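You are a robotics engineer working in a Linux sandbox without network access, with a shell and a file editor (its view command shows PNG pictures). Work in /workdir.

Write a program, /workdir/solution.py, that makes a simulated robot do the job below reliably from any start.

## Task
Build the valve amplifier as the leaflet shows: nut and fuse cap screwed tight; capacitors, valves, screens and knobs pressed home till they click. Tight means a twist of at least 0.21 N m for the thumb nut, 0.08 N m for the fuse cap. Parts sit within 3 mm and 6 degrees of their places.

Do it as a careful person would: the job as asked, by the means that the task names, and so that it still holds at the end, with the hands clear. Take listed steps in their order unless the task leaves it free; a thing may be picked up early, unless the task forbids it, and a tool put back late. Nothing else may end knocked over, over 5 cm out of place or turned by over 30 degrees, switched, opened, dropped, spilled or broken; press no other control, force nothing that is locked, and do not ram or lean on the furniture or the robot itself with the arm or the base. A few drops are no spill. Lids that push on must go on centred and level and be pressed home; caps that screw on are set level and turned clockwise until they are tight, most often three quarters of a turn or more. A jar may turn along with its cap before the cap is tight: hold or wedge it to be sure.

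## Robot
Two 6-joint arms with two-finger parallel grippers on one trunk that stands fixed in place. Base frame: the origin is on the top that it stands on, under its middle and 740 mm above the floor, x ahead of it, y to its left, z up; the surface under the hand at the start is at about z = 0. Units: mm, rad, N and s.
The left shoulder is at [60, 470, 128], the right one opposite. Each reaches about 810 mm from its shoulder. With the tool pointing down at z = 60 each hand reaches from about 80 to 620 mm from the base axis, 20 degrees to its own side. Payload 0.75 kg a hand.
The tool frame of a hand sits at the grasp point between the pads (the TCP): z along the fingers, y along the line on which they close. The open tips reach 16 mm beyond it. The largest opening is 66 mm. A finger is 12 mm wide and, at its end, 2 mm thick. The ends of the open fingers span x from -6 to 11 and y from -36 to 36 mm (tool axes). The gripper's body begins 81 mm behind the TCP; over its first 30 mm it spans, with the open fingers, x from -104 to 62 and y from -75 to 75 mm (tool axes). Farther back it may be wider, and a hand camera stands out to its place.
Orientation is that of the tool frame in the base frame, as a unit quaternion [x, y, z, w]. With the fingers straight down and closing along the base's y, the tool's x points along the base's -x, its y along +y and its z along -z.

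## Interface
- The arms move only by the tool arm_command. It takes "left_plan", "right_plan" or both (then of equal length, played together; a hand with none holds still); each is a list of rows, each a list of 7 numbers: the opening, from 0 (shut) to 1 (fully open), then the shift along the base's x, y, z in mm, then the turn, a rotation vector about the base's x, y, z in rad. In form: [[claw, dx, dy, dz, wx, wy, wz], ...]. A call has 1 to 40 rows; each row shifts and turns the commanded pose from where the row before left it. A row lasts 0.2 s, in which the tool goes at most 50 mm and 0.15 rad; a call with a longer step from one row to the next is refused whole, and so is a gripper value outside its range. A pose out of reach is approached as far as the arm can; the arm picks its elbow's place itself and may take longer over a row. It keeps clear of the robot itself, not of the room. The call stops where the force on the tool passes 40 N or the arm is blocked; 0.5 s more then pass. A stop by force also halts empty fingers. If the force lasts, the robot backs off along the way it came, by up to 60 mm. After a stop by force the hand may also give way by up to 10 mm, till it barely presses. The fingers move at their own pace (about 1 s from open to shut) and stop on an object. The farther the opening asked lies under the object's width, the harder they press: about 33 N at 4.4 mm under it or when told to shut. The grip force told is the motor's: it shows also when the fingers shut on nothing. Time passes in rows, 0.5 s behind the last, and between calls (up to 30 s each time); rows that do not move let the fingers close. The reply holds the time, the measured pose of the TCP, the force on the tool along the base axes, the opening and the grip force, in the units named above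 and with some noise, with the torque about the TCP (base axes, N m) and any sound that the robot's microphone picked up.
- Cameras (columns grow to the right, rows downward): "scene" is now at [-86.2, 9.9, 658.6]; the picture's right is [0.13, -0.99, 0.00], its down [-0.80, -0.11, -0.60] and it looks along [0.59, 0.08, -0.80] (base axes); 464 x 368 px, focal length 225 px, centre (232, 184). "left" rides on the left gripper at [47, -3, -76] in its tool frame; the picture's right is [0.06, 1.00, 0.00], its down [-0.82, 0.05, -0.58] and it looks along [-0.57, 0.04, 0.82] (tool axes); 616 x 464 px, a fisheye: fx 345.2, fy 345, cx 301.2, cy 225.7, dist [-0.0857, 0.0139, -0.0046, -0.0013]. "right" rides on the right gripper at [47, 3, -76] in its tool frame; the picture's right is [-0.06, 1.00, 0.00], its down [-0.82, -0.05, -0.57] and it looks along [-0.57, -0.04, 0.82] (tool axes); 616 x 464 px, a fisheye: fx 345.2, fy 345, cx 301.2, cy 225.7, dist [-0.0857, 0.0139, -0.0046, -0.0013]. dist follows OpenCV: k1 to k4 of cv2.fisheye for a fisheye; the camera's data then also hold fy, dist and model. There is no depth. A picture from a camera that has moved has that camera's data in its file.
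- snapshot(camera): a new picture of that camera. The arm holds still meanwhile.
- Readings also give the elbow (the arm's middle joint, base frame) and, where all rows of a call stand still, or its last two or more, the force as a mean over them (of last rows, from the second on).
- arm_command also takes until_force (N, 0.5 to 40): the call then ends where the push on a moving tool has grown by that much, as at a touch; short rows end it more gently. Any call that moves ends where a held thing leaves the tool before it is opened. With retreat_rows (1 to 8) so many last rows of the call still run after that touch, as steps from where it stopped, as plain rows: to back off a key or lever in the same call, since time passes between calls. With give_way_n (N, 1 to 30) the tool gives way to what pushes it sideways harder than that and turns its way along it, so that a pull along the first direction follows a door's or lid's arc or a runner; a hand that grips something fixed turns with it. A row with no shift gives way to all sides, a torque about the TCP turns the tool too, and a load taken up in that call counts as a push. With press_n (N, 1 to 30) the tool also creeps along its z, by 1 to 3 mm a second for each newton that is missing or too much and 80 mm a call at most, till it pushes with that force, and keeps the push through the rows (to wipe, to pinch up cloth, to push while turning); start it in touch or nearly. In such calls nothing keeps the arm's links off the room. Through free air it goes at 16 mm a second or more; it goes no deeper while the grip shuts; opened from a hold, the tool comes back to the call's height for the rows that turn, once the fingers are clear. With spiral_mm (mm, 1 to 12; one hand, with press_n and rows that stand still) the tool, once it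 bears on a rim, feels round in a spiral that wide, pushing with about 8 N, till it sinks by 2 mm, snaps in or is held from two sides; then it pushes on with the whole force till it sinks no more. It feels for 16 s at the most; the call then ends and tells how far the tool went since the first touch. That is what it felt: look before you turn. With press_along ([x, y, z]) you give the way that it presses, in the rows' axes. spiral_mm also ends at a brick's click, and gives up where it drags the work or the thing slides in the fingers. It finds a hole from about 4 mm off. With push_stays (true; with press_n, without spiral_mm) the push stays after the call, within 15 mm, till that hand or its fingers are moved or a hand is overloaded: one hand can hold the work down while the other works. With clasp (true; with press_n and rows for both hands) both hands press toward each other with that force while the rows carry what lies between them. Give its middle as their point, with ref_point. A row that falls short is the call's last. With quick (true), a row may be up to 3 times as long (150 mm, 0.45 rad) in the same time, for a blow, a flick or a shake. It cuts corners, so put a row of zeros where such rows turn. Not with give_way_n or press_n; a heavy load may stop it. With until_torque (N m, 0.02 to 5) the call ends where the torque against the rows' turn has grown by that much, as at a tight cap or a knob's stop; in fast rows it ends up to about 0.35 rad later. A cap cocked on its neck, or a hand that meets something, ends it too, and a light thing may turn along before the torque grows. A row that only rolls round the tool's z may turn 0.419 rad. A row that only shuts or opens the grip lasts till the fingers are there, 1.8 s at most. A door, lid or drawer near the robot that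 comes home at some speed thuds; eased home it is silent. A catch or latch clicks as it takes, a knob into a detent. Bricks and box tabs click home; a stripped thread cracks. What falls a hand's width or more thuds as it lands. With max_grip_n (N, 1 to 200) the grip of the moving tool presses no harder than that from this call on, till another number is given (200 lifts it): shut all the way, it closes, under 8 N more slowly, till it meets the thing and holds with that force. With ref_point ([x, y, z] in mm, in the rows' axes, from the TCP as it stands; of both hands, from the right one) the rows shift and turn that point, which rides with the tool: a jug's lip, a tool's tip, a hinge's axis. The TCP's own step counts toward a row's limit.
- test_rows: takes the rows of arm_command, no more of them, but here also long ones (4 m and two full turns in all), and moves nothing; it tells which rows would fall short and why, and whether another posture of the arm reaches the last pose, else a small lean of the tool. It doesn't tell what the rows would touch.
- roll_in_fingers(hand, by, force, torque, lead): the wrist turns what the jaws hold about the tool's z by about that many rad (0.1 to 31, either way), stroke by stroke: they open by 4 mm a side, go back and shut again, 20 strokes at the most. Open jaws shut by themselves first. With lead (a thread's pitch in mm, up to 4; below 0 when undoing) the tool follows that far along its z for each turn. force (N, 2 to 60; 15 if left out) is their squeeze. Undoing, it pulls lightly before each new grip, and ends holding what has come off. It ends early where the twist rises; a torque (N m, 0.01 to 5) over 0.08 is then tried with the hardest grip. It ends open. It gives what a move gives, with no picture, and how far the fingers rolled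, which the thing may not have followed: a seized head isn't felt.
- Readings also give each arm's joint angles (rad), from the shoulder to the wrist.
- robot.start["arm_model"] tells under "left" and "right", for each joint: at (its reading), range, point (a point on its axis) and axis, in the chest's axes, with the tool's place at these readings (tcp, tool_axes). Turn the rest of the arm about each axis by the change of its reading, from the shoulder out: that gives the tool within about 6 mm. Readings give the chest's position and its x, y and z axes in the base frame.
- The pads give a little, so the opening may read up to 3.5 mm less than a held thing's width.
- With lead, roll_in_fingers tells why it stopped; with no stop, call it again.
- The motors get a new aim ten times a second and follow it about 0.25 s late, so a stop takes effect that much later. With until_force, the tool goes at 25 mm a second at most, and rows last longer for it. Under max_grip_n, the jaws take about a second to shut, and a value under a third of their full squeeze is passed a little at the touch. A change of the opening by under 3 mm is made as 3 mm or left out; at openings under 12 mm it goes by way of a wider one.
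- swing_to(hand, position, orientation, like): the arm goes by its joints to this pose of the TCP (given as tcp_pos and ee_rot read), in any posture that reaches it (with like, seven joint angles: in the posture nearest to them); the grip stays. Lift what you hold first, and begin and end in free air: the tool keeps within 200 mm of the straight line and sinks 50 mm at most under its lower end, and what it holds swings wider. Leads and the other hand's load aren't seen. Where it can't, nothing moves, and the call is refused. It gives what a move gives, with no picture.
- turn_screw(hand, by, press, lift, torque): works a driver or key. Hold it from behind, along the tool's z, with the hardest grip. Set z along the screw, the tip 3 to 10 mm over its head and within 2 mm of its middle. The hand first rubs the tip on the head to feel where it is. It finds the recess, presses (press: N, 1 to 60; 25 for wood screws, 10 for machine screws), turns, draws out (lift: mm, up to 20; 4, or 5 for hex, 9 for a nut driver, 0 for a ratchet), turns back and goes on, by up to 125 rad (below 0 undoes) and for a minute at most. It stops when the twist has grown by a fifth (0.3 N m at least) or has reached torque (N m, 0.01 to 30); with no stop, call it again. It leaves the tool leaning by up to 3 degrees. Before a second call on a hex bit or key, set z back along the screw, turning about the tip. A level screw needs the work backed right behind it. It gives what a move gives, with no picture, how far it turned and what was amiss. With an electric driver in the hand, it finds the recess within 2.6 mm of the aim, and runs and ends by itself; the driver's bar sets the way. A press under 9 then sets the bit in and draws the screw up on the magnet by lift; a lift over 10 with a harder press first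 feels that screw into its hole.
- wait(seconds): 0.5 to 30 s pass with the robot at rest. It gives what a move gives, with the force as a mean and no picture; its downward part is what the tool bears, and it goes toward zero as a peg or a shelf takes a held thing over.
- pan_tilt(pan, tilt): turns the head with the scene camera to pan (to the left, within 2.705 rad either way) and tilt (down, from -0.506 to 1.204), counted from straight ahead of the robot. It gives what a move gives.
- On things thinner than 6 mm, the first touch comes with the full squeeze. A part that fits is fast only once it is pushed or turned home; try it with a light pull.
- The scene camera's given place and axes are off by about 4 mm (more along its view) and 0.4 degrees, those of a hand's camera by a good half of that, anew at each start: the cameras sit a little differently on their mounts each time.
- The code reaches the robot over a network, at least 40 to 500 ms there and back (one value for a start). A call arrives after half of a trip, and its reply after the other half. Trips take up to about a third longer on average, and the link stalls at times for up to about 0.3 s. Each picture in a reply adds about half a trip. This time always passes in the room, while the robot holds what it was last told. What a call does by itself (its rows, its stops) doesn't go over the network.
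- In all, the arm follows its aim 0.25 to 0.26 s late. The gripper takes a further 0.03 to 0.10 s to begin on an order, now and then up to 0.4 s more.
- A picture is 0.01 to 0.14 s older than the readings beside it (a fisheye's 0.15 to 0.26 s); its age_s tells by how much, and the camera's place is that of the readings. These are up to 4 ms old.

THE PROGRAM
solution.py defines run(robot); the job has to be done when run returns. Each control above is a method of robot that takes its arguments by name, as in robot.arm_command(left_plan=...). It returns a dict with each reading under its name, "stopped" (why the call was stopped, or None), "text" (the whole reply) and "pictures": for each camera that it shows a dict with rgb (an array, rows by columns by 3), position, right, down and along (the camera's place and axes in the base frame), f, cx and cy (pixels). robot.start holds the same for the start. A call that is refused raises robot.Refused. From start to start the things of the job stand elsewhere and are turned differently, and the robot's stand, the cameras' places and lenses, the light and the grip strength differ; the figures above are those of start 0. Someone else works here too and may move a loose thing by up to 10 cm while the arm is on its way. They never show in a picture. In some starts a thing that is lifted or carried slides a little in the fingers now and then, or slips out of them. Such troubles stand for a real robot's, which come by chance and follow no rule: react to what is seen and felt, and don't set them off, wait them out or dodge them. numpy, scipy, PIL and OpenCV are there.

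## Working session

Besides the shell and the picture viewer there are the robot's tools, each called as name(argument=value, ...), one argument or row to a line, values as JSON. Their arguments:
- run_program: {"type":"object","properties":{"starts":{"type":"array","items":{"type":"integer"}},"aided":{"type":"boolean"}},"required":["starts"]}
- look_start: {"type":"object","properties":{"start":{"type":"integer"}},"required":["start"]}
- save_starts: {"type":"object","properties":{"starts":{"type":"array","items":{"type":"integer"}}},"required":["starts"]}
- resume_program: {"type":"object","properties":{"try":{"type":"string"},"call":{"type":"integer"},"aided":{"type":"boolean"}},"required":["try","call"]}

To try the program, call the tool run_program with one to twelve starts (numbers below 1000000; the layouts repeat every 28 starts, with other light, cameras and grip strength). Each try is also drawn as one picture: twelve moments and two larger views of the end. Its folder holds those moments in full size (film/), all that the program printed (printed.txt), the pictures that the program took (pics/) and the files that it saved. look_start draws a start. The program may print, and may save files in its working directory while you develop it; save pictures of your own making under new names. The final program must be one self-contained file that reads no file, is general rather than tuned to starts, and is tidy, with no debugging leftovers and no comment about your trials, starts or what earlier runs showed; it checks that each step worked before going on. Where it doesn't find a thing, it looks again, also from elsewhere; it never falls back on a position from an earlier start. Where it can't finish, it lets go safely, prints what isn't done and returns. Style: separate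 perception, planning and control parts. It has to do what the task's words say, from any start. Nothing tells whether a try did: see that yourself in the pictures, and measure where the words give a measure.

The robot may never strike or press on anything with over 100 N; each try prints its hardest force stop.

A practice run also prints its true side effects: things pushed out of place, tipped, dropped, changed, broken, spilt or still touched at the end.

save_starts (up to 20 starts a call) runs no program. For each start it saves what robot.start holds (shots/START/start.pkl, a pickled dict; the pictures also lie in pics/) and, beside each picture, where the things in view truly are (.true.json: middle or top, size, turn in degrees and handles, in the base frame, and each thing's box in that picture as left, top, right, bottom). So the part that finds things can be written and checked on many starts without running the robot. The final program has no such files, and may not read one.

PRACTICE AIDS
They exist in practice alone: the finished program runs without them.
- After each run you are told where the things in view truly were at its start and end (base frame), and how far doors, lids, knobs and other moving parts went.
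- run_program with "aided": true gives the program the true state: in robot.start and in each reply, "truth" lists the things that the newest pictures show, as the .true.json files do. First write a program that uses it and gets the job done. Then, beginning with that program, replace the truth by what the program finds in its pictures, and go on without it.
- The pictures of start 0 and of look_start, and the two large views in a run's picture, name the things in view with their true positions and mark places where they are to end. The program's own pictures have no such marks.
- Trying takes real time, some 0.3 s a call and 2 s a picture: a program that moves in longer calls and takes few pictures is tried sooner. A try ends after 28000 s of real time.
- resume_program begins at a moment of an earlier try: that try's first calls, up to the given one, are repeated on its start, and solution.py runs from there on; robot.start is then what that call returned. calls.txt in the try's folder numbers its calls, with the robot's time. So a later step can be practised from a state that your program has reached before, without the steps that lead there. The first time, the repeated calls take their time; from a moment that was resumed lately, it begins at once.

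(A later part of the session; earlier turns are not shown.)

```bash
cd /workdir/runs; cat > /workdir/dev/nv.sh <<'EOF'
#!/bin/bash
# nv.sh RUN [from-step-regex] [to-step-regex]
f=/workdir/runs/$1/notes.txt
awk -v a="$2" -v b="$3" 'BEGIN{on=(a=="")} {if($0 ~ "===== " && a!="" && $0 ~ ("===== " a)) on=1; if(b!="" && $0 ~ ("===== " b)) on=0; if(on) print}' $f | grep -v -E "settled|\] gap |\] at None|changed by as much|torque grew" | sed -E 's/ +/ /g; s/\[ /[/g; s/ \]/]/g' | cut -c1-150
EOF
chmod +x /workdir/dev/nv.sh; /workdir/dev/nv.sh 015_start101 "screen V3"; grep -h "heard" 015_*/notes.txt | sed 's/.*heard/heard/' | sort | uniq -c
```

```text
[590 1158s] ===== screen V3
[590 1158s] plan left -90 32.29 [141.9 39.8 14.5] [-0.5 -0.8 0.] -> (([140. , 100. , 14.5]), 'lying')
[592 1164s] look valve screen lying fit 0.69 view 1.00 way 0.00 0.00 moved [0.3 -0.9 0.] turn 0.69
[594 1167s] look valve screen lying fit 0.92 view 1.00 way 0.00 0.18 moved [0. -0.6 0.] turn 179.21
[594 1167s] plan left 43 17.61 [142.3 38.3 14.5] [0.5 0.9 -0.] -> (([220., 100., 26.]), 'standing')
[596 1171s] look valve screen lying fit 0.36 view 1.00 way 0.18 0.56 moved [3. -1.4 0.] turn 9.63
[600 1179s] in hand [-19. -0.1 32.4] [39.1 0.3 -41.9]
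[605 1189s] touch True z off 1.75 [0.2 -2.1 0.5]
[607 1192s] plan left 0 0.01 [221.2 100.3 26.] [0. 0. 1.] -> None
[609 1195s] look valve screen upside down fit 0.73 view 1.00 way 1.00 0.00 moved [0.1 0.1 0.] turn 180.00
[609 1195s] plan left -142 33.81 [221.3 100.3 26.] [-0. -0. -1.] -> (([180. , 180. , 14.5]), 'lying')
[611 1200s] look valve screen standing fit 0.42 view 1.00 way 0.00 0.00 moved [0.8 0.5 0.] turn 180.00
[611 1200s] plan left 0 0.01 [222.1 100.8 26.] [0. 0. 1.] -> None
[613 1203s] look valve screen upside down fit 0.76 view 1.00 way 0.00 0.00 moved [-0.8 -0.5 0.] turn 180.00
[613 1203s] plan left -142 33.81 [221.2 100.4 26.] [-0. -0. -1.] -> (([180. , 180. , 14.5]), 'lying')
[615 1207s] look valve screen standing fit 0.41 view 1.00 way 0.00 0.00 moved [0.6 0.1 0.] turn 180.00
[615 1207s] plan left 0 0.01 [221.8 100.5 26.] [0. 0. 1.] -> None
[617 1210s] look valve screen upside down fit 0.71 view 1.00 way 0.00 0.00 moved [-0.3 -0.1 0.] turn 180.00
[617 1210s] plan left -142 33.81 [221.5 100.4 26.] [-0. -0. -1.] -> (([180. , 180. , 14.5]), 'lying')
[619 1215s] look valve screen standing fit 0.39 view 1.00 way 0.00 0.00 moved [-0. 0.4 0.] turn 180.00
[619 1215s] plan left 0 0.01 [221.5 100.8 26.] [0. 0. 1.] -> None
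[621 1218s] look valve screen upside down fit 0.66 view 1.00 way 0.00 0.00 moved [-0.4 -0.4 0.] turn 180.00
[621 1218s] plan left -142 33.81 [221.1 100.4 26.] [-0. -0. -1.] -> (([180. , 180. , 14.5]), 'lying')
[623 1222s] look valve screen standing fit 0.42 view 1.00 way 0.00 0.00 moved [0.5 0.4 0.] turn 180.00
[623 1222s] plan left 0 0.01 [221.6 100.8 26.] [0. 0. 1.] -> None
[625 1226s] look valve screen upside down fit 0.75 view 1.00 way 0.00 0.00 moved [-0.4 -0.6 0.] turn 180.00
[625 1226s] plan left -142 33.81 [221.2 100.3 26.] [-0. -0. -1.] -> (([180. , 180. , 14.5]), 'lying')
[627 1230s] look valve screen standing fit 0.44 view 1.00 way 0.00 0.00 moved [0.5 0.2 0.] turn 180.00
[627 1230s] plan left 0 0.01 [221.7 100.5 26.] [0. 0. 1.] -> None
[629 1233s] look valve screen upside down fit 0.73 view 1.00 way 0.00 0.00 moved [-0.2 0. 0.] turn 180.00
[629 1233s] plan left -142 33.81 [221.4 100.5 26.] [-0. -0. -1.] -> (([180. , 180. , 14.5]), 'lying')
[631 1237s] look valve screen standing fit 0.39 view 1.00 way 0.00 0.00 moved [-0. 0.3 0.] turn 180.00
[631 1237s] GIVEN UP screen V3
[631 1237s] ===== screen V4
[631 1237s] plan left -10 2.95 [221.4 100.8 26.] [0. 0. 1.] -> None
[633 1241s] look valve screen upside down fit 0.86 view 1.00 way 0.00 0.00 moved [0.2 -0.3 0.] turn 180.00
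[633 1241s] plan left -142 36.93 [221.6 100.5 26.] [-0. -0. -1.] -> (([140. , 140. , 14.5]), 'lying')
[635 1246s] look valve screen standing fit 0.39 view 1.00 way 0.00 0.00 moved [0. 0.5 0.] turn 180.00
[635 1246s] plan left -10 2.95 [221.6 100.9 26.] [0. 0. 1.] -> None
[637 1249s] look valve screen upside down fit 0.83 view 1.00 way 0.00 0.00 moved [-0.1 -0.7 0.] turn 180.00
[637 1249s] plan left -142 36.93 [221.5 100.2 26.] [-0. -0. -1.] -> (([140. , 140. , 14.5]), 'lying')
[639 1254s] look valve screen standing fit 0.40 view 1.00 way 0.00 0.00 moved [-0.1 0.7 0.] turn 180.00
[639 1254s] plan left -10 2.95 [221.5 100.9 26.] [0. 0. 1.] -> None
[641 1257s] look valve screen upside down fit 0.84 view 1.00 way 0.00 0.00 moved [0.1 -0.7 0.] turn 180.00
[641 1257s] plan left -142 36.93 [221.5 100.3 26.] [-0. -0. -1.] -> (([140. , 140. , 14.5]), 'lying')
[643 1262s] look valve screen standing fit 0.41 view 1.00 way 0.00 0.00 moved [0.3 0.4 0.] turn 180.00
[643 1262s] plan left -10 2.95 [221.8 100.7 26.] [0. 0. 1.] -> None
[645 1265s] look valve screen upside down fit 0.84 view 1.00 way 0.00 0.00 moved [-0.2 -0.4 0.] turn 180.00
[645 1265s] plan left -142 36.93 [221.7 100.2 26.] [-0. -0. -1.] -> (([140. , 140. , 14.5]), 'lying')
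[647 1270s] look valve screen standing fit 0.39 view 1.00 way 0.00 0.00 moved [0.1 0.4 0.] turn 180.00
[647 1270s] plan left -10 2.95 [221.8 100.7 26.] [0. 0. 1.] -> None
[649 1273s] look valve screen upside down fit 0.87 view 1.00 way 0.00 0.00 moved [-0.4 -0.4 0.] turn 180.00
[649 1273s] plan left -142 36.93 [221.3 100.3 26.] [-0. -0. -1.] -> (([140. , 140. , 14.5]), 'lying')
[651 1278s] look valve screen standing fit 0.38 view 1.00 way 0.00 0.00 moved [0.7 0.2 0.] turn 180.00
[651 1278s] plan left -10 2.95 [222. 100.5 26.] [0. 0. 1.] -> None
[653 1281s] look valve screen upside down fit 0.85 view 1.00 way 0.00 0.00 moved [-0.7 -0.3 0.] turn 180.00
[653 1281s] plan left -142 36.93 [221.3 100.2 26.] [-0. -0. -1.] -> (([140. , 140. , 14.5]), 'lying')
[655 1286s] look valve screen standing fit 0.36 view 1.00 way 0.00 0.00 moved [0.3 0.5 0.] turn 180.00
[655 1286s] plan left -10 2.95 [221.6 100.7 26.] [0. 0. 1.] -> None
[657 1290s] look valve screen upside down fit 0.86 view 1.00 way 0.00 0.00 moved [-0.1 -0.4 0.] turn 180.00
[657 1290s] plan left -142 36.93 [221.5 100.3 26.] [-0. -0. -1.] -> (([140. , 140. , 14.5]), 'lying')
[659 1294s] look valve screen standing fit 0.38 view 1.00 way 0.00 0.00 moved [-0.1 1. 0.] turn 180.00
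[659 1294s] GIVEN UP screen V4
[659 1294s] ===== V1
[659 1294s] plan right -55 18.29 [273.1 -330. 13.] [0. 1. 0.] -> (([180., -60., 31.]), 'standing')
[662 1302s] look red valve lying fit 0.76 view 1.00 way 6.69 11.00 moved [0.8 -0. 0.] turn 1.54
[666 1311s] in hand [34.7 -1.7 29.3] [-46.7 0.4 -33.2]
[671 1321s] touch True z off -0.27 [2.9 1.8 1.3]
[673 1324s] plan left 0 0.03 [177.9 -60.8 31.] [0. 0. 1.] -> None
[676 1333s] look red valve standing fit 0.37 view 1.00 way 1.00 0.00 moved [0.9 -0.8 0.] turn 0.00
[680 1342s] in hand [3. 0.7 43.1] [-0.1 -0.2 -57.3]
[684 1348s] track 0.89 shift [0. 0.5 -0.5]
[686 1353s] peck 0 [0. -0. 52.5] -> [-0.2 -0.6 -7.] [-0.2 0.] [0.1 -1.3 2.8] 24.20
[687 1354s] down [-0.3 -0.3 1.1] [-0.1 -0.1] [0.4 -0.5 9.7] 24.20
[688 1356s] push 8 [-0.3 -0.2 1.] [-0.1 -0.2] [0.3 -1.7 16.3] 24.20
[689 1358s] push 14 [-0.4 -0.5 1.] [-0.2 -0.2] [5.8 -6.5 21.2] 24.20
[690 1360s] heard: snap
[690 1360s] push 20 [0.2 -0.5 0.1] [-0.2 -0.3] [4.8 -5.6 24.8] 24.20
[691 1362s] push 26 [0.2 -0.6 0.] [-0.2 -0.2] [2.4 -3. 28.7] 24.20
[692 1364s] push 32 [-0.2 -0.8 -1.2] [-0.2 -0.2] [8.5 -8.9 33.9] 24.20
[697 1371s] ===== V5
[697 1371s] plan left -61 28.29 [534.7 311.1 15.5] [-1. 0.3 0.] -> (([140., -60., 40.]), 'standing')
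[699 1377s] look black valve lying fit 0.81 view 1.00 way 1.85 3.27 moved [1.2 -1.2 0.] turn 2.14
[703 1386s] in hand [44.9 -0.5 31.5] [-50.1 0.1 -27.8]
[708 1396s] touch True z off 1.72 [-0.4 0.7 1.3]
[710 1399s] plan right 0 0.19 [140.9 -63.2 40.] [0. 0. 1.] -> None
[713 1408s] look black valve standing fit 0.69 view 1.00 way 1.00 0.00 moved [2.5 2.9 0.] turn 0.00
[717 1417s] in hand [2.6 1.1 54.9] [0.2 -0.2 -57.3]
[721 1423s] track 1.00 shift [-2.2 0.5 -0.5]
[724 1429s] peck 0 [-0.2 -0.2 53.4] -> [-0.7 0.3 -0.8] [0.2 -0.1] [9.7 12.7 4.4] 28.90
[731 1441s] peck 1 [0.6 0.1 47.3] -> [0.4 -0.9 -7.4] [-0.2 0.2] [7.7 9.2 1.9] 28.90
[732 1442s] down [0.1 -0.7 1.5] [0.2 0.1] [9. 12. 4.6] 28.90
[733 1444s] push 8 [0.3 -0.6 1.4] [0.2 -0.2] [2. 2.4 11.5] 28.90
[734 1446s] push 14 [0.6 -0.8 1.2] [0.2 -0.1] [-1.6 -1.2 15.9] 28.90
[735 1448s] heard: snap
[735 1448s] push 20 [0.7 -0.6 0.3] [0.2 -0.1] [3.4 4.3 22.5] 28.90
[736 1450s] push 26 [0.7 -0.5 0.3] [0.3 -0.1] [11. 14.4 31.6] 28.90
[737 1452s] push 32 [0.8 -0.6 0.1] [0.2 -0.1] [4.3 6.9 34.1] 28.90
[742 1459s] ===== V6
[742 1459s] plan left 43 22.48 [130.3 325.3 15.5] [-1. -0.1 0.] -> (([100., 60., 40.]), 'standing')
[745 1467s] look black valve lying fit 0.71 view 0.81 way 2.15 4.53 moved [-9.3 -1.2 0.] turn 0.05
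[747 1472s] left hand out of reach, approached as far as the arm can: row 4 (row 4: the arm would meet the robot's body; short by 9.0 mm and 0.0 rad)
[748 1473s] left hand out of reach, approached as far as the arm can: row 2 (row 2: the arm would meet the robot's body; short by 5.0 mm and 0.0 rad)
[749 1474s] left hand out of reach, approached as far as the arm can: row 2 (row 2: the arm would meet the robot's body; short by 5.0 mm and 0.0 rad)
[750 1476s] in hand [-18.5 -5.3 52.] [39.1 -0.3 -41.9]
[750 1476s] TROUBLE the black valve is not in the fingers
[757 1485s] search black valve 150 [(([131.7, 333. , 15.5]), 'lying', np.float64(0.62))]
[757 1485s] plan left 43 23.66 [131.7 333. 15.5] [-1. -0.1 0.] -> (([100., 60., 40.]), 'standing')
[759 1491s] look black valve lying fit 0.71 view 0.97 way 1.45 5.07 moved [-8.1 0.8 0.] turn 3.76
[760 1493s] left hand out of reach, approached as far as the arm can: row 4 (row 4: the arm would meet the robot's body; short by 10.0 mm and 0.035 ra
[761 1494s] left hand out of reach, approached as far as the arm can: row 2 (row 2: the arm would meet the robot's body; short by 7.0 mm and 0.017 rad
[762 1495s] left hand out of reach, approached as far as the arm can: row 2 (row 2: the arm would meet the robot's body; short by 7.0 mm and 0.017 rad
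[763 1496s] left hand out of reach, approached as far as the arm can: row 2 (row 2: the arm would meet the robot's body; short by 6.0 mm and 0.017 rad
[764 1497s] left hand out of reach, approached as far as the arm can: row 1 (row 1: the arm would meet the robot's body; short by 3.0 mm and 0.017 rad
[765 1498s] left hand out of reach, approached as far as the arm can: row 1 (row 1: the arm would meet the robot's body; short by 4.0 mm and 0.017 rad
[766 1499s] left hand out of reach, approached as far as the arm can: row 1 (row 1: the arm would meet the robot's body; short by 4.0 mm and 0.017 rad
[767 1501s] in hand [-3.7 -10.4 76.4] [39.2 1.9 -41.8]
[767 1501s] TROUBLE the black valve is not in the fingers
[774 1509s] search black valve 150 [(([138.8, 334.3, 15.5]), 'lying', np.float64(0.45))]
[774 1509s] plan left -55 18.18 [138.8 334.3 15.5] [1. 0. 0.] -> (([180., -60., 40.]), 'standing')
[776 1514s] look black valve lying fit 0.52 view 1.00 way 0.83 1.14 moved [-2.7 -1. 0.] turn 0.25
[780 1523s] in hand [40.9 0.2 36.1] [-46.6 0.2 -33.3]
[785 1534s] touch True z off 3.86 [2. -4.1 0.2]
[787 1538s] plan right 0 0.03 [182.1 -65. 40.] [0. 0. 1.] -> None
[790 1546s] look black valve standing fit 0.87 view 1.00 way 1.00 0.00 moved [0.4 5.3 0.] turn 0.00
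[794 1556s] in hand [3.2 0.2 54.2] [-0.1 -0. -57.3]
[798 1561s] track 0.97 shift [0.6 -0. -0.1]
[804 1572s] peck 0 [0.1 -0.3 53.2] -> [-1.2 0.5 -5.2] [0.3 -0.1] [3.6 4.3 3.3] 28.90
[805 1573s] down [-2.4 1.3 1.4] [0.6 -0.4] [5.6 6.4 6.6] 28.90
[806 1575s] push 8 [-1.9 0.9 1.3] [0.5 -0.4] [1. 2.6 9.1] 28.90
[807 1577s] push 14 [-1.8 0.9 1.3] [0.5 -0.3] [8.9 12.4 19.2] 28.90
[808 1579s] push 20 [-1.2 0.5 1.3] [0.5 -0.4] [11.4 13.2 25.7] 28.90
[809 1581s] push 26 [-0. -0.6 0.7] [0.3 -0.1] [5.1 6.3 29.6] 28.90
[810 1583s] push 32 [0.7 -1.4 0.3] [0.1 0.1] [5.8 6.9 35.] 28.90
[815 1590s] ===== GAIN
[815 1590s] plan left 0 0.06 [207.9 25.2 9.8] [0. 0. 1.] -> None
[818 1598s] look red knob standing fit 0.89 view 1.00 way 0.00 0.00 moved [1.2 -1. 0.] turn 0.00
[823 1608s] in hand [1.8 -0.4 22.] [0.2 0.1 -57.3]
[827 1613s] track 0.92 shift [0.1 -1. -0.]
[830 1619s] peck 0 [0.8 0.2 56.4] -> [0.1 0.4 -6.7] [-0.1 -0.] [1.6 -3.8 4.5] 21.80
[831 1621s] down [0.1 0.3 -0.4] [-0.1 -0.] [1.2 -3.5 10.9] 21.80
[832 1623s] push 8 [0.1 0.3 -0.4] [-0.1 -0.] [1.9 -2.3 12.2] 21.80
[833 1625s] heard: snap
[833 1625s] push 14 [0.2 0.4 -1.3] [-0. -0.2] [7.5 -10.2 19.2] 21.80
[834 1626s] push 20 [0.1 0.2 -1.4] [-0.1 -0.] [7.1 -9.6 22.2] 21.80
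[835 1628s] push 26 [-1.4 -1.1 -5.3] [0.3 0.3] [5.1 -7.2 22.5] 21.80
[836 1630s] push 32 [-2.1 -1.5 -6.6] [0.4 0.3] [6.4 -9.4 33.1] 21.80
[841 1637s] ===== TONE
[841 1637s] plan left 0 0.02 [284. 374.5 9.8] [0. 0. 1.] -> None
[843 1640s] look blue knob standing fit 0.86 view 1.00 way 0.00 0.00 moved [0.5 -0.1 0.] turn 0.00
[848 1650s] in hand [2.1 -0.1 22.2] [-0.1 -0.2 -57.3]
[852 1656s] track 0.98 shift [0.1 0.1 0.5]
[855 1662s] peck 0 [0. -0.2 54.5] -> [0.9 0.3 -1.9] [-0.2 -0.3] [2.7 -3.2 14.3] 21.80
[862 1674s] peck 1 [-0.4 -1.3 56.5] -> [0.1 0.4 -3.7] [-0.3 0.1] [1.1 -1.7 2.7] 21.80
[863 1675s] down [0.2 0.1 1.4] [-0.3 -0.1] [0.5 -0.9 2.5] 21.80
[864 1677s] push 8 [0.1 -0.2 -0.4] [-0.4 -0.1] [6. -9.5 10.9] 21.80
[865 1679s] heard: snap
[865 1679s] push 14 [-0.4 -0.3 -1.6] [-0.2 -0.2] [5.5 -10.1 14.5] 21.80
[866 1681s] push 20 [-0.3 -0.5 -1.6] [-0.2 -0.1] [5.3 -7.5 20.6] 21.80
[867 1683s] push 26 [-1.2 -0.9 -3.7] [-0.1 -0.] [6.6 -10.8 23.2] 21.40
[868 1685s] push 32 [-2.4 -1.6 -7.3] [0.4 0.1] [6.4 -11.3 28.] 21.40
[873 1691s] ===== LEVEL
[873 1691s] plan right 0 0.36 [383.2 -208. 9.7] [0. 0. 1.] -> None
[876 1698s] look yellow knob standing fit 0.88 view 1.00 way 0.00 0.00 moved [0.4 0.5 0.] turn 0.00
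[881 1707s] in hand [2. -0.2 22.] [0.1 -0. -57.3]
[885 1713s] track 1.00 shift [-0.4 0.5 0.3]
[890 1722s] peck 0 [-0.4 -0.1 57.8] -> [0.3 -0.4 -4.6] [0.2 -0.2] [-2.4 -1.4 2.6] 21.40
[891 1724s] down [0.2 -0.3 0.3] [0.3 -0.3] [1.4 1.9 3.3] 21.40
[892 1726s] push 8 [0.2 -0.8 -1.4] [-0.2 0.1] [0.1 1.8 6.] 21.40
[893 1728s] push 14 [0.2 -0.8 -1.6] [0. 0.1] [6.2 11.4 16.1] 21.40
[894 1730s] heard: snap
[894 1730s] push 20 [0.3 -0.6 -2.6] [0.1 0.] [7.6 13.2 20.3] 21.40
[895 1731s] push 26 [0.3 -0.6 -3.9] [0.1 -0.1] [1. 3.5 19.7] 21.40
[896 1733s] push 32 [0.4 -1. -5.2] [-0. 0.] [7.2 14.5 25.7] 21.40
[902 1744s] END cpu 110.59 MB 265
      3 heard: pop
     66 heard: snap
```

```bash
cd /workdir/dev; cat > t40.py <<'EOF'
import re,sys,glob
for run in sys.argv[1:]:
    print('####',run)
    step=None;line=''
    for l in open(f'/workdir/runs/{run}/notes.txt'):
        m=re.match(r'\[(\d+) (\d+)s\] (.*)',l.strip())
        if not m: continue
        n,t,s=m.groups();s=re.sub(r'\s+',' ',s).replace('[ ','[').replace(' ]',']')
        vec=[[float(x) for x in v.split()] for v in re.findall(r'\[([-0-9. e]+)\]',s)]
        if s.startswith('====='):
            if line: print(line)
            line=f'{s[6:]}@{n}:';snap=False
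        elif s.startswith('plan'): line+=' |'+s.split()[1][0]+s.split()[2]
        elif s.startswith('track'): line+=' tr'+s.split()[1]
        elif s.startswith('peck'): line+=' p%.1f'%vec[1][2]
        elif s.startswith('spiral'): line+=' SPI%.1f'%vec[0][2]
        elif s.startswith('down'): line+=' d%.1f/%.0fN'%(vec[0][2],vec[2][2])
        elif s.startswith('push'):
            if not snap or snap==1: line+=' %s:%.1f/%.0f'%(s.split()[1],vec[0][2],vec[2][2])
            if snap: snap=2
        elif 'heard' in s: line+=' <'+s.split('heard: ')[1].split()[0].upper()+'>';snap=1 if 'snap' in s else snap
        elif s.startswith('TROUBLE'): line+=' T('+s[8:40]+')'
        elif s.startswith('GIVEN'): line+=' GIVENUP'
        elif s.startswith('TIGHT'): line+=' '+s
        elif s.startswith('search'): line+=' search'
        elif 'passed its limit' in s: line+=' FS'
        elif 'left the' in s or 'slip' in s: line+=' SLIP('+s[:60]+')'
    line=re.sub(r'( \|\S+ \|\S+)\1{2,}',r'\1 ...',line)
    print(line)
EOF
python3 t40.py 015_start102 015_start104 015_start105 015_start108 | cut -c1-260
```

```text
#### 015_start102
transformer@51: |l0 tr0.88 p-9.0 d1.0/4N
clamp disc@73: |l0 tr0.92 p-4.6 d2.0/9N
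thumb nut@93: |r0 T(the thumb nut is not in the fing) search |r0 tr0.92 p-2.4 p1.5 p-2.8 T(the thumb nut is not in the fing) search search GIVENUP
fuse@206: |r0 tr0.91 p-3.3 d1.7/9N
fuse cap@232: |l0 tr0.88 p0.3 p2.2 p0.1 p1.2 p-0.5 SPI1.3
C1@368: |l50 |r-90 |l50 T(the capacitor is not where it wa) search |l50 |r-61 |l50 |r-61 |l50 |r-61 |l50 |r43 T(the capacitor is not where it wa) search |l50 |r43 T(the capacitor is not where it wa) GIVENUP
C2@415: |r-61 |r0 tr0.81 p-6.0 d2.6/12N 8:2.5/13 <SNAP> 14:1.1/18
V2@455: |r-61 |l0 tr0.97 p-1.7 p-4.8 d1.1/3N 8:0.3/12 14:-0.1/17 20:-1.9/21 <SNAP> 26:-3.3/23
V3@507: |l36 |l0 tr0.91 p-6.4 d2.6/14N 8:2.6/19 <SNAP> 14:1.5/20
V4@546: |l43 |l0 tr0.91 p0.4 p-5.9 d2.1/8N 8:1.9/16 14:1.9/20 <SNAP> 20:0.8/26
screen V2@587: |r-61 |r-61 |l-10 tr0.92 p-5.9 d1.7/8N 8:1.5/13 14:0.6/16 <SNAP> 20:-2.4/19 FS
screen V3@638: |r-55 |r43 |r-10 tr0.91 p-6.5 d2.0/12N 8:1.8/10 14:1.0/20 20:-7.8/16 26:-15.7/20 32:-24.9/20
screen V4@690: |l-55 |l-55 |l0 tr0.96 p0.9 p0.2 p0.5 p-5.8 d0.9/8N 8:0.6/13 14:-0.0/15 20:-2.5/21 26:-7.5/20 32:-19.3/14
V1@755: |r50 |l-10 tr0.96 p-1.9 p-6.5 d1.5/10N 8:1.3/12 14:1.1/17 <SNAP> 20:0.1/22
V5@806: |l36 |l0 tr0.91 p-6.6 d2.1/14N 8:2.2/18 14:2.1/19 <SNAP> 20:1.3/28
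V6@847: |l-105 |l43 |l0 tr0.96 p-6.2 d2.5/15N 8:2.4/19 14:2.4/21 <SNAP> 20:1.4/29
GAIN@898: |r-20 tr0.83 p-8.7 d2.2/13N 8:2.0/15 14:1.5/14 <SNAP> 20:-2.4/21 FS
TONE@922: |l0 tr0.94 p-7.6 d1.3/12N 8:1.1/15 <SNAP> 14:0.0/24
#### 015_start104
transformer@51: |l-10 FS tr0.96 p-5.9 d1.5/1N
clamp disc@74: |l0 tr0.98 p-3.4 d0.1/2N
thumb nut@97: |r20 |l0 tr0.97 p-4.3 T(the thumb nut is not in the fing) search T(no hand gets at the thumb nut) T(no hand gets at the thumb nut) GIVENUP
fuse@160: |r0 tr0.95 p-4.4 d3.0/3N
fuse cap@182: |l20 T(the fuse cap is not in the finge) search |l20 |r0 tr0.98 p-3.5 TIGHT 0.30 19.29
C1@270: |r50 |l0 tr0.97 p-0.9 p-7.0 d1.9/12N 8:1.4/13 <SNAP> 14:0.5/23
C2@316: |r-55 |r-55 |r-10 tr0.88 p-6.0 d-2.1/3N 8:-1.7/1 14:-2.0/11 <SNAP> 20:-3.9/21
V2@361: |l-90 T(the green valve is not where it ) search search |l43 search search |l0 tr0.94 p-7.7 d1.3/12N 8:1.2/17 14:1.1/23 <SNAP> 20:0.2/23
V3@471: search search |r50 search search |l0 T(the green valve is not where it ) search search GIVENUP
V4@588: search |l0 T(the green valve is not where it ) search search |l0 T(the green valve is not where it ) search search |l0 T(the green valve is not where it ) GIVENUP
screen V2@670: |l36 |l0 tr0.96 p-4.9 d1.0/8N 8:0.6/12 14:0.6/16 20:-0.6/21 26:-5.8/21 32:-15.6/17
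screen V3@712: |r50 |l0 tr0.90 p-7.1 d1.7/11N 8:1.4/15 14:0.5/18 <SNAP> 20:-1.3/22
screen V4@754: |r50
#### 015_start105
transformer@51: |l0 tr0.97 p-1.0 p-5.4 d1.6/8N
clamp disc@77: |l0 tr0.94 p-7.4 d0.3/6N
thumb nut@98: |r-20 |l0 tr0.94 p-3.9 T(the thumb nut is not in the fing) search search T(no hand gets at the thumb nut) T(no hand gets at the thumb nut) GIVENUP
fuse@201: |r0 tr0.98 p-3.4 d2.1/3N
fuse cap@224: |l0 |r0 tr1.00 p0.4 p-1.7 p0.0 p-2.0 p0.2 SPI-2.5 TIGHT 0.20 19.19
C1@328: |r43 T(the capacitor is not where it wa) search |r43 |r0 tr0.81 p-7.7 d3.5/0N 8:1.0/10 14:0.8/13 <SNAP> 20:-0.3/18
C2@374: |r43 |r43 |r50 T(the capacitor is not where it wa) search |r-48 |r0 tr0.89 p-6.2 d1.0/10N 8:0.8/11 <SNAP> 14:0.0/20
V2@421: |l-128 |l43 |l0 tr0.91 p-6.6 d1.8/10N 8:1.6/13 14:1.3/22 <SNAP> 20:0.5/28
V3@479: |l43 |l0 tr0.91 p-4.3 d1.6/12N 8:1.4/14 14:1.2/21 <SNAP> 20:0.4/26
V4@520: |l-55 |l0 tr0.94 p-7.5 d1.5/5N 8:1.2/13 14:1.1/19 <SNAP> 20:0.3/26 <POP> <SNAP>
screen V2@559: |r-55 |r-48 |l0 tr0.96 p-6.9 d2.0/10N 8:1.9/12 <SNAP> 14:0.3/20 <POP> <SNAP>
screen V3@609: |r36 |r0 tr1.00 p0.2 p-5.2 d0.6/5N 8:0.3/16 14:-2.7/17 20:-7.2/19 26:-20.8/19 32:-20.7/21
screen V4@656: |l43 |l0 tr0.95 p-5.3 d1.2/8N 8:1.0/13 14:0.9/11 20:-0.2/18 26:-6.8/20 32:-21.3/16
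V1@699: |l50 |l0 tr0.81 p-6.9 d1.9/15N 8:1.7/15 14:1.7/21 <SNAP> 20:0.5/29
V5@737: |l36 |l43 T(the black valve is not in the fi) search |l36 |l43 T(the black valve is not in the fi) search |l-61 |r0 tr1.00 p-5.8 d1.7/9N 8:1.6/11 14:1.4/20 <SNAP> 20:0.3/32
V6@809: |l-61 |r0 tr0.96 p-3.6 d1.4/8N 8:1.3/10 14:1.1/16 20:0.9/20 <SNAP> 26:-0.2/27
GAIN@854: |l0 tr0.94 p-4.3 d0.6/3N 8:-0.5/12 14:-0.6/15 20:-0.8/21 <SNAP> 26:-1.9/23
TONE@881: |l0 tr0.95 p-0.6 p-1.0 p-6.3 d3.0/12N <SNAP> 8:-1.8/12
LEVEL@920: |r0 tr0.99 p-6.6 d0.2/9N 8:-0.1/15 <SNAP> 14:-0.9/14
#### 015_start108
transformer@51: |l0 tr0.79 p-6.2 d3.9/21N
clamp disc@68: |l0 tr0.86 p-6.7 d0.6/10N
thumb nut@86: |r20 |l0 tr0.89 p-3.1 TIGHT 0.40 38.12
fuse@160: |l-20 tr0.88 p-7.9 d0.6/15N
fuse cap@182: |l0 tr0.87 p-2.1 p-0.8 p-2.5 TIGHT 0.25 19.12
C1@245: |r-55 |l0 tr0.87 p-3.8 <SNAP> d4.3/23N 8:4.1/23
C2@285: |r-61 |l0 tr0.82 p-7.1 d1.6/15N 8:1.5/18 <SNAP> 14:0.8/20
V2@327: |r-55 |l0 T(the green valve is not where it ) search |l0 T(the green valve is not where it ) search |l0 T(the green valve is not where it ) GIVENUP
V3@361: |l-48 |l0 tr0.89 p-5.4 d2.5/13N 8:2.4/15 14:2.3/19 <SNAP> 20:1.1/26
V4@397: |l90 |l43 |l0 tr0.83 p-4.7 d2.1/12N 8:2.1/16 14:2.1/20 <SNAP> 20:0.9/21
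screen V2@448: |r50 |l0 tr0.94 p-6.7 d1.9/14N 8:1.8/15 <SNAP> 14:0.1/20
screen V3@489: |r128 |r-48 |l0 tr0.95 p-5.5 d1.2/13N 8:1.1/17 14:1.0/21 20:0.8/23 26:-3.5/21 32:-6.5/22
screen V4@536: |l-90 |l-61 |l0 tr0.99 p-7.0 d0.4/12N 8:0.4/16 14:0.3/18 20:-2.8/17 26:-6.2/18 32:-10.1/20
V1@592: |l-61 |l0 tr0.00 tr0.00 T(the chassis is not where it was) search search GIVENUP
V5@656: |l50 |l0 tr0.87 p-5.7 d3.2/16N 8:3.0/20 <SNAP> 14:1.9/23
V6@694: |l50 |l0 tr0.94 p-6.7 d2.3/13N 8:2.0/17 14:1.7/21 <SNAP> 20:1.1/27
GAIN@731: |r0 tr0.90 p-5.6 d1.4/8N 8:1.3/12 14:1.2/14 <SNAP> 20:0.1/25 FS
TONE@761: |l0 T(the blue knob is not in the fing) search |l0 T(the blue knob is not in the fing) search |l0 T(the blue knob is not in the fing) GIVENUP
LEVEL@807: |l10 tr0.95 p-7.1 d0.8/10N <SNAP> 8:-0.5/18
```

```bash
cd /workdir/dev; python3 t40.py 015_start110 015_start116 015_start115 | cut -c1-260
```

```text
#### 015_start110
transformer@47: |l0 tr0.98 p-3.2 d4.1/-0N
clamp disc@69: |l0 tr0.98 p-6.1 d-1.4/2N
thumb nut@86: |r0 |l0 tr0.94 p-3.9 SLIP( stopped in row 10 (left hand): the held thing left the tool) T(the hand has wandered) search search GIVENUP
fuse@209: |r0 tr0.93 p-6.0 d1.6/10N
fuse cap@228: |l-10 |r0 tr0.98 p1.7 p1.5 p1.1 p0.3 p2.4 SPI-0.8 TIGHT 0.20 19.73
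C1@311: |r-90 |r-55 |l0 tr0.95 p-2.3 p-7.1 d1.0/11N 8:1.1/12 14:0.9/16 <SNAP> 20:-0.2/24
C2@370: |r43 |r0 tr0.93 p-1.6 p-5.8 d3.0/9N 8:2.7/16 <SNAP> 14:1.8/20
V2@415: |l43 |l0 tr0.87 p-3.2 d2.0/4N 8:0.0/8 14:-0.3/14 20:-0.4/20 <SNAP> 26:-1.3/27
V3@455: |r-128 |r-55 |r0 tr0.88 p-2.0 p-3.0 d5.2/3N 8:3.0/12 14:2.8/14 20:2.4/20 <SNAP> 26:1.6/27
V4@511: |l-61 |l0 tr0.89 p-8.6 d-0.1/12N 8:-0.1/8 14:-0.1/19 <SNAP> 20:-1.3/27 FS
screen V2@559: |r-142 T(the valve screen is not where it) search |r-142 T(the valve screen is not where it) search |l-61 |r-128 |l43 |l0 tr0.96 p-6.8 d-0.1/7N 8:-0.1/9 14:-0.1/17 20:-4.3/18 26:-9.7/21 32:-22.7/17
screen V3@635: |r-61 |r0 tr0.87 p0.8 p-3.2 d3.1/8N 8:2.8/13 14:2.6/16 20:-1.6/19 26:-13.2/18 32:-18.0/21
screen V4@677: |r43 |r0 tr0.98 p-5.7 d2.8/13N 8:2.8/14 <SNAP> 14:1.9/20
V1@717: |r-61 |l0 tr0.63 p-7.1 d0.3/8N 8:0.2/13 14:0.1/17 <SNAP> 20:-1.0/23
V5@755: |l-61 |r0 tr0.99 p-4.5 d2.6/14N 8:2.5/17 <SNAP> 14:1.4/23
V6@796: |l-61 |r0 tr0.98 p-4.7 d4.1/18N 8:4.0/22 <SNAP> 14:2.9/21
GAIN@840: |l0 tr1.00 p-5.9 d-1.0/2N 8:-1.4/10 14:-1.4/16 20:-1.4/19 <SNAP> 26:-2.7/22
TONE@866: |l0
#### 015_start116
transformer@53: |l0 tr0.95 p-5.3 d-0.5/0N
clamp disc@74: |l0 tr0.98 p-2.6 d-0.8/6N
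thumb nut@92: |r0 |l0 tr0.97 p-4.4 T(the thumb nut is not in the fing) search search GIVENUP
fuse@195: |r0 tr0.99 p-6.3 d0.7/6N
fuse cap@219: |l0 |r0 tr0.99 p-3.3 TIGHT 0.30 21.30
C1@303: |r36 |l0 tr0.91 p-7.0 d2.1/6N 8:2.0/13 <SNAP> 14:1.2/20
C2@341: |r-61 |r-10 tr0.87 <SNAP> p-10.4 d-1.5/26N 8:-10.0/32 FS <POP> <SNAP>
V2@381: |l-61 |l0 tr0.94 p-7.2 d1.0/12N 8:1.0/13 14:1.1/19 <SNAP> 20:-0.2/26
V3@418: |r-90 |r-61 |l0 tr0.94 p-6.3 d2.2/12N 8:2.2/17 14:2.2/22 <SNAP> 20:1.2/24
V4@481: |l128 T(the green valve is not in the fi) search |l128 T(the green valve is not in the fi) search |l128 T(the green valve is not in the fi) GIVENUP
screen V2@527: |l-61 |l-61 |l0 |l128 |l43 |l0 tr0.99 p-6.1 d0.5/7N 8:0.4/12 14:0.4/17 20:-3.3/20 26:-7.9/20 32:-23.1/14
screen V3@604: |l75 |r-61 |l0 tr0.97 p-6.8 d1.8/12N 8:0.9/15 14:0.7/20 20:-3.9/22 26:-11.1/20 32:-21.5/22
screen V4@664: |r-90 |r-61 |l0 tr0.96 p-3.2 d2.1/11N 8:1.5/12 <SNAP> 14:0.3/17
V1@725: |r-61 |l0 tr0.77 p-7.6 d1.2/15N 8:1.2/18 14:1.1/20 <SNAP> 20:0.1/26
V5@767: |l-61 |r0 tr1.00 p-6.7 d2.3/2N 8:1.1/12 14:0.9/18 20:0.9/24 <SNAP> 26:-0.2/28
V6@807: |l36 |r0 tr0.90 p-7.7 d1.0/12N 8:1.0/11 14:0.7/21 <SNAP> 20:-0.2/22
GAIN@847: |l0 tr1.00
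#### 015_start115
transformer@53: |l0 FS tr0.00 tr0.00 T(the chassis is not where it was) search search GIVENUP
clamp disc@99: |l0 tr0.53 tr0.52 T(the chassis is not where it was) search search GIVENUP
thumb nut@147: |r0 |r0 T(the thumb nut is not in the fing) search |r0 |l0 tr0.74 p6.3 FS p7.1 FS p7.2 FS T(the left hand has met something) search search GIVENUP
fuse@254: |r0 tr0.96 p-6.3 d1.0/10N
fuse cap@274: |l0 T(the fuse cap is not where it was) search search GIVENUP
C1@310: |r-61 |r-10 tr0.00 tr0.00 T(the chassis is not where it was) search search |r-61 search search |r-10 tr0.65 FS T(the right hand has met something) search search GIVENUP
C2@480: search search GIVENUP
V2@514: |l50 FS T(the green valve is not where it ) search search |l-48 search search |l0 tr0.72 p-4.8 d1.3/6N 8:1.1/15 14:1.2/19 <SNAP> 20:0.4/21
V3@629: |r-55 |r0 T(the green valve is not where it ) search search |l0 T(the green valve is not where it ) search search GIVENUP
V4@718: search search |r0 tr0.76 p-2.7 d2.4/4N 8:1.1/7 14:1.0/17 20:0.3/20 26:0.3/26 32:-0.2/29
screen V2@782: |l43 |l43 |l0 tr0.73 p-6.0 d-0.5/9N 8:-0.5/12 14:-0.5/17 20:-3.4/19 26:-9.0/20 32:-16.8/18
screen V3@825: |r43
```

```bash
cd /workdir/dev; cat src/00_head.py src/05_kit.py src/06_parts.py src/10_geometry.py
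```

```text
"""Builds the valve amplifier as its leaflet shows."""
import math
from dataclasses import dataclass, field
from functools import cached_property, lru_cache

import cv2
import numpy as np
from scipy.spatial.transform import Rotation


# =====================================================================================================
# The kit and the hands (mm). The chassis frame has x from V1 to V6, y towards the back, z up from the table.
# =====================================================================================================

DECK = 40.0
DECK_HALF = (160.0, 100.0)
RIM_TOP = 49.0
BOLT, BOLT_TOP, PAD_RADIUS = (-108.0, 60.0), 92.0, 30.5
FUSE_HOLDER, HOLDER_TOP = (117.5, 62.0), 58.0
VALVE_RINGS = {"V1": (-134.0, -6.0, 12.0, 14.9), "V2": (-80.0, -6.0, 9.4, 12.0), "V3": (-28.0, -6.0, 9.4, 12.0),
               "V4": (24.0, -6.0, 9.4, 12.0), "V5": (79.0, -6.0, 13.9, 16.9), "V6": (135.0, -6.0, 13.9, 16.9)}
CLIP_RINGS = {"C1": (-20.0, 62.0, 16.5), "C2": (45.0, 62.0, 16.5)}
DIALS, DIAL_RADIUS, SHAFT_TOP = {"GAIN": (-70.0, -66.0), "TONE": (0.0, -66.0), "LEVEL": (70.0, -66.0)}, 17.0, 52.0
LEAFLET_SIZE, LEAFLET_LEAN = (420.0, 300.0), math.radians(30)

SIDES = ("left", "right")
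MAX_GAP = 66.0
CAMERA_MOUNTS = {"left": ((-28.10, -26.45, 83.60), (47.0, -2.8, -75.75)),
                 "right": ((-26.88, -28.53, 90.17), (47.0, 2.8, -75.75))}

(PLAIN, WARM, WOOD, BLUE, GREEN, RED, ORANGE, YELLOW, BRASS, BAND, GREY, DARK, SHADE, LIT, SMOKY, SILVER,
 MIRROR, METAL, GLASS) = range(19)
STANDING, LYING, UPSIDE_DOWN = "standing", "lying", "upside down"


@dataclass(frozen=True)
class Kind:
    """A kind of part: a body of revolution that is built of cylinders (from, to, radius, look), foot first."""

    name: str
    height: float
    radius: float
    key: int
    usually: str
    pieces: tuple
    upright: tuple = ()

    def guise(self, standing):
        """The look that it is first spotted by, and its pieces; a standing valve shows mainly its silvered dome."""
        return (SILVER, self.upright) if standing and self.upright else (self.key, self.pieces)


def valve(name, height, radius, colour, base, plate):
    dome = height - 0.5 * radius
    return Kind(name, height, radius, colour, LYING,
                ((0, 16, base, colour), (2, 5, base + 0.05, BAND if colour == SMOKY else PLAIN), (16, height - 9, plate, SMOKY),
                 (height - 9, height - 3, plate, PLAIN), (18, height - 2, radius, GLASS)),
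                ((0, 5, base, PLAIN), (5, 16, base, SHADE if colour == SMOKY else colour), (16, dome - 4, radius, PLAIN),
                 (dome - 1, dome + 1, 0.83 * radius, SILVER)))


def knob(name, colour):
    return Kind(name, 19.5, 11.6, colour, STANDING, ((0, 14.5, 11.6, SHADE), (14.5, 19.5, 11.5, colour), (19, 19.6, 2.5, LIT)))


TRANSFORMER = Kind("ring transformer", 30, 29, ORANGE, STANDING,
                   ((0, 30, 28.4, ORANGE), (10, 20, 29, PLAIN), (-0.1, 30.1, 3.1, SHADE)))
DISC = Kind("clamp disc", 11, 24, GREY, STANDING, ((0, 3, 24, METAL), (3, 11, 10.8, METAL), (-0.1, 11.1, 3.1, SHADE)))
NUT = Kind("thumb nut", 14, 14, YELLOW, STANDING, ((0, 14, 13.8, BRASS), (-0.1, 14.1, 2.8, SHADE)))
FUSE = Kind("fuse", 32, 3.2, GREY, STANDING, ((0, 32, 3.15, METAL), (6, 26, 3.2, GREY)))
FUSE_CAP = Kind("fuse cap", 27, 11, SMOKY, STANDING, ((0, 27, 11, DARK), (26, 27.1, 7.3, GREY)))
CAPACITOR = Kind("capacitor", 46, 15, BLUE, LYING, ((0, 45.6, 15, BLUE), (45, 46, 12, METAL)))
SCREEN = Kind("valve screen", 52, 14.5, GREY, LYING, ((0, 52, 14.5, METAL), (-0.1, 1, 12.5, DARK), (51, 52.1, 4.5, DARK)))
GREEN_VALVE = valve("green valve", 46, 10, GREEN, 9.0, 6.0)
RED_VALVE = valve("red valve", 62, 13, RED, 11.4, 7.5)
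BLACK_VALVE = valve("black valve", 80, 15.5, SMOKY, 13.4, 9.5)
RED_KNOB, BLUE_KNOB, YELLOW_KNOB = knob("red knob", RED), knob("blue knob", BLUE), knob("yellow knob", YELLOW)
FUSE_STAND = Kind("fuse stand", 36, 15, GREY, STANDING,
                  ((0, 14.9, 15, PLAIN), (14, 15, 14, MIRROR), (15, 35.5, 3.2, PLAIN), (35.5, 36, 3.15, GREY)))
STAND_TOP, FUSE_IN_STAND = 15.0, 4.0
EMPTY_STAND = Kind("empty fuse stand", STAND_TOP, 15, PLAIN, STANDING, ())
TUBES = (CAPACITOR, SCREEN)
KIT = {TRANSFORMER: 1, DISC: 1, NUT: 1, FUSE_STAND: 1, FUSE_CAP: 1, CAPACITOR: 2, GREEN_VALVE: 3, SCREEN: 3,
       RED_VALVE: 1, BLACK_VALVE: 2, RED_KNOB: 1, BLUE_KNOB: 1, YELLOW_KNOB: 1}


@dataclass(eq=False)
class Part:
    """A part's pose, with how well it fits the pictures, how much of it they show and how sure its way round is."""

    kind: Kind
    foot: np.ndarray
    axis: np.ndarray
    fit: float = 0.0
    view: float = 0.0
    way_round: float = 0.0

    @property
    def middle(self):
        return self.foot + self.axis * self.kind.height / 2

    @property
    def state(self):
        return STANDING if self.axis[2] > 0.7 else UPSIDE_DOWN if self.axis[2] < -0.7 else LYING

    @property
    def heading(self):
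        return math.atan2(self.axis[1], self.axis[0])

    @property
    def level(self):
        """The height of what it rests on."""
        return self.middle[2] - (self.kind.radius if self.state == LYING else self.kind.height / 2)

    @property
    def top(self):
        return 2 * self.middle[2] - self.level

    @property
    def core(self):
        """Points along its axis that lie a radius or more from its ends."""
        return self.middle + np.linspace(-1, 1, 5)[:, None] * self.axis * max(self.kind.height / 2 - self.kind.radius, 0)

    @property
    def frame(self):
        """A frame at its foot with z along its axis; if it lies, x points straight down."""
        first, second = square_to(self.axis)
        return pose(np.column_stack([second, -first, self.axis]), self.foot)

    def reversed(self):
        return Part(self.kind, self.foot + self.axis * self.kind.height, -self.axis, self.fit, self.view, -self.way_round)

    def cylinders(self):
        """Rows of middle, axis, radius and half height."""
        kind = self.kind
        pieces = kind.pieces if kind in (DISC, FUSE_STAND) else [(0, kind.height, kind.radius, PLAIN)]
        return [(*(self.foot + self.axis * (low + high) / 2), *self.axis, radius, (high - low) / 2) for low, high, radius, _ in pieces]


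SLIDE, PRESS, SCREW = "slide", "press", "screw"


@dataclass(frozen=True)
class Seat:
    """A step of the leaflet: a part's place on the chassis, and the heights of its foot on the way there.

    Above `clear` it is free to move sideways, at `entry` it meets the narrow fit, and at `home` it is to stay.
    """

    name: str
    kind: Kind
    at: tuple
    clear: float
    entry: float
    home: float
    way: str
    torque: float = 0.0

    def frame(self, chassis, height):
        return shifted(chassis, chassis[:3, :3] @ [*self.at[:2], height])


STEPS = (
    Seat("transformer", TRANSFORMER, BOLT, BOLT_TOP, BOLT_TOP, DECK, SLIDE),
    Seat("clamp disc", DISC, BOLT, BOLT_TOP, BOLT_TOP, DECK + 30, SLIDE),
    Seat("thumb nut", NUT, BOLT, BOLT_TOP, BOLT_TOP, DECK + 41, SCREW, 0.21),
    Seat("fuse", FUSE, FUSE_HOLDER, HOLDER_TOP, HOLDER_TOP, DECK, SLIDE),
    Seat("fuse cap", FUSE_CAP, FUSE_HOLDER, DECK + 32, HOLDER_TOP, DECK + 10, SCREW, 0.08),
    *(Seat(name, CAPACITOR, CLIP_RINGS[name], RIM_TOP, RIM_TOP, DECK, PRESS) for name in ("C1", "C2")),
    *(Seat(name, GREEN_VALVE, VALVE_RINGS[name], RIM_TOP, RIM_TOP, DECK, PRESS) for name in ("V2", "V3", "V4")),
    *(Seat("screen " + name, SCREEN, VALVE_RINGS[name], DECK + 46, RIM_TOP, DECK, PRESS) for name in ("V2", "V3", "V4")),
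    Seat("V1", RED_VALVE, VALVE_RINGS["V1"], RIM_TOP, RIM_TOP, DECK, PRESS),
    *(Seat(name, BLACK_VALVE, VALVE_RINGS[name], RIM_TOP, RIM_TOP, DECK, PRESS) for name in ("V5", "V6")),
    *(Seat(name, kind, DIALS[name], SHAFT_TOP, SHAFT_TOP, DECK + 1, PRESS)
      for name, kind in (("GAIN", RED_KNOB), ("TONE", BLUE_KNOB), ("LEVEL", YELLOW_KNOB))))


# =====================================================================================================
# Geometry
# =====================================================================================================

UP = np.array([0.0, 0.0, 1.0])


def unit(v):
    return v / np.maximum(np.linalg.norm(v, axis=-1, keepdims=True), 1e-12)


def heading(angle):
    return np.array([math.cos(angle), math.sin(angle), 0.0])


def rotation(vector):
    return cv2.Rodrigues(np.asarray(vector, float))[0]


def rotation_vector(matrix):
    return Rotation.from_matrix(matrix).as_rotvec()


def turn_between(a, b):
    """The rotation vector that takes the unit vector a to the unit vector b."""
    axis = np.cross(a, b)
    return unit(axis) * math.atan2(np.linalg.norm(axis), a @ b)


def pose(rot=None, place=(0, 0, 0)):
    result = np.eye(4)
    if rot is not None:
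        result[:3, :3] = rot
    result[:3, 3] = place
    return result


def inverse(frame):
    return pose(frame[:3, :3].T, -frame[:3, :3].T @ frame[:3, 3])


def carry(frame, points):
    return np.asarray(points, float) @ frame[:3, :3].T + frame[:3, 3]


def nudged(frame, step):
    """The frame shifted by step[:3] and turned about its own origin by step[3:], both in the outer axes."""
    return pose(rotation(step[3:]) @ frame[:3, :3], frame[:3, 3] + step[:3])


def shifted(frames, shift):
    result = frames.copy()
    result[..., :3, 3] += shift
    return result


def step_between(start, end):
    return np.r_[end[:3, 3] - start[:3, 3], rotation_vector(end[:3, :3] @ start[:3, :3].T)]


def square_to(axis):
    """Two unit vectors at right angles to the axis and to each other."""
    first = unit(np.cross(axis, [1.0, 0, 0] if abs(axis[2]) > 0.7 else UP))
    return first, np.cross(axis, first)


def hand_turn(azimuth, lean=0.0):
    """Tool axes with the fingers down, the camera's side towards the azimuth, the tips leant that way."""
    side = heading(azimuth)
    x = side * math.cos(lean) + UP * math.sin(lean)
    z = side * math.sin(lean) - UP * math.cos(lean)
    return np.column_stack([x, np.cross(z, x), z])


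class Kinematics:
    """An arm of ideal build: its six joint angles and its tool pose."""

    UPPER_ARM = (59.55, 300.0)
    FOREARM = 300.0
    HAND = 199.7
    LOW = np.array([-3.05, -1.81, 0.035, -3.05, -1.83, -3.05])
    HIGH = np.array([3.05, 1.22, 3.10, 3.05, 2.199, 3.05])
    FLANGE = np.array([[0, 0, 1.0], [0, 1, 0], [-1, 0, 0]])

    def __init__(self, side):
        self.sign = 1 if side == "left" else -1
        self.shoulder = np.array([60.0, 470.0 * self.sign, 128.0])

    def chain(self, q):
        """The tool pose, with a point on each joint's axis and the axes."""
        s = self.sign
        axes = np.array([[0, 0, -s], [0, 1, 0], [0, 1, 0], [-s, 0, 0], [0, 1, 0], [-s, 0, 0]], float)
        links = ([0, 0, 0], [self.UPPER_ARM[0], 0, self.UPPER_ARM[1]], [self.FOREARM, 0, 0],
                 [0, 0, 0], [0, 0, 0], [self.HAND, 0, 0])
        rot, place, points = np.eye(3), self.shoulder, np.zeros((6, 3))
        for i, angle in enumerate(q - np.array([0, 0, math.pi / 2, 0, 0, 0])):
            turn = rotation(axes[i] * angle)
            points[i], axes[i] = place, rot @ axes[i]
            rot = rot @ turn
            place = place + rot @ links[i]
        return pose(rot @ self.FLANGE, place), points, axes

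    def forward(self, q):
        return self.chain(q)[0]

    def refine(self, q, place):
        """Sharpens coarse joint readings by the finer reading of the tool's place."""
        tool, points, axes = self.chain(q)
        slopes = np.cross(axes, tool[:3, 3] - points)
        return q + slopes @ np.linalg.solve(slopes.T @ slopes + 150 ** 2 * np.eye(3), place - tool[:3, 3])

    def wrist(self, tools):
        return tools[..., :3, 3] - self.HAND * tools[..., :3, 2] - self.shoulder

    def solve(self, tools):
        """The joint angles for tool poses, elbow up and wrist unflipped; NaN where they are too far."""
        x, y, z = np.moveaxis(self.wrist(tools), -1, 0)
        upper, span = math.hypot(*self.UPPER_ARM), np.sqrt(x * x + y * y + z * z)
        span = np.where((100 < span) & (span < upper + self.FOREARM), span, np.nan)
        bend, azimuth = math.atan2(*self.UPPER_ARM), np.arctan2(y, x)
        q2 = np.arctan2(np.hypot(x, y), z) - np.arccos((upper ** 2 + span ** 2 - self.FOREARM ** 2) / (2 * upper * span)) - bend
        q3 = math.pi - np.arccos((upper ** 2 + self.FOREARM ** 2 - span ** 2) / (2 * upper * self.FOREARM)) + bend
        c, s, level, rise = np.cos(azimuth), np.sin(azimuth), np.sin(q2 + q3), np.cos(q2 + q3)
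        forearm = np.array([[c * level, s * level, rise], [-s, c, 0 * c], [-c * rise, -s * rise, level]])
        m = np.moveaxis(forearm, (0, 1), (-2, -1)) @ tools[..., :3, :3] @ self.FLANGE.T
        roll, spin = np.arctan2(m[..., 1, 0], -m[..., 2, 0]), np.arctan2(m[..., 0, 1], m[..., 0, 2])
        pitch = np.arccos(np.clip(m[..., 0, 0], -1, 1))
        return np.stack([-self.sign * azimuth, q2, q3, -self.sign * roll, pitch, -self.sign * spin], -1)

    def ease(self, tools):
        """How many rad the poses leave to spare from every limit and from a straight wrist or elbow; below 0: too few."""
        q, wrist = self.solve(tools), self.wrist(tools)
        spare = np.minimum(q - self.LOW - [0.17, 0.17, 0.46, 0.17, 2.18, 0.17], self.HIGH - q - [0.17, 0.1, 0.1, 0.17, 0.12, 0.17])
        return np.nan_to_num(np.minimum(spare.min(-1), np.hypot(wrist[..., 0], wrist[..., 1]) / 110 - 1), nan=-1.0)

    def weight_torques(self, tool, points, axes):
        """What the links' weight asks of each joint, in N m."""
        masses = ((0.3 * points[1] + 0.7 * points[2], 0.79, 2), (0.6 * points[2] + 0.4 * points[4], 0.74, 3),
                  (0.55 * points[4] + 0.45 * tool[:3, 3], 0.75, 6))
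        torques = np.zeros(6)
        for place, mass, joints in masses:
            arm = (place - points[:joints]) * 9.81e-3 * mass
            torques[:joints] += axes[:joints, 1] * arm[:, 0] - axes[:joints, 0] * arm[:, 1]
        return torques
```

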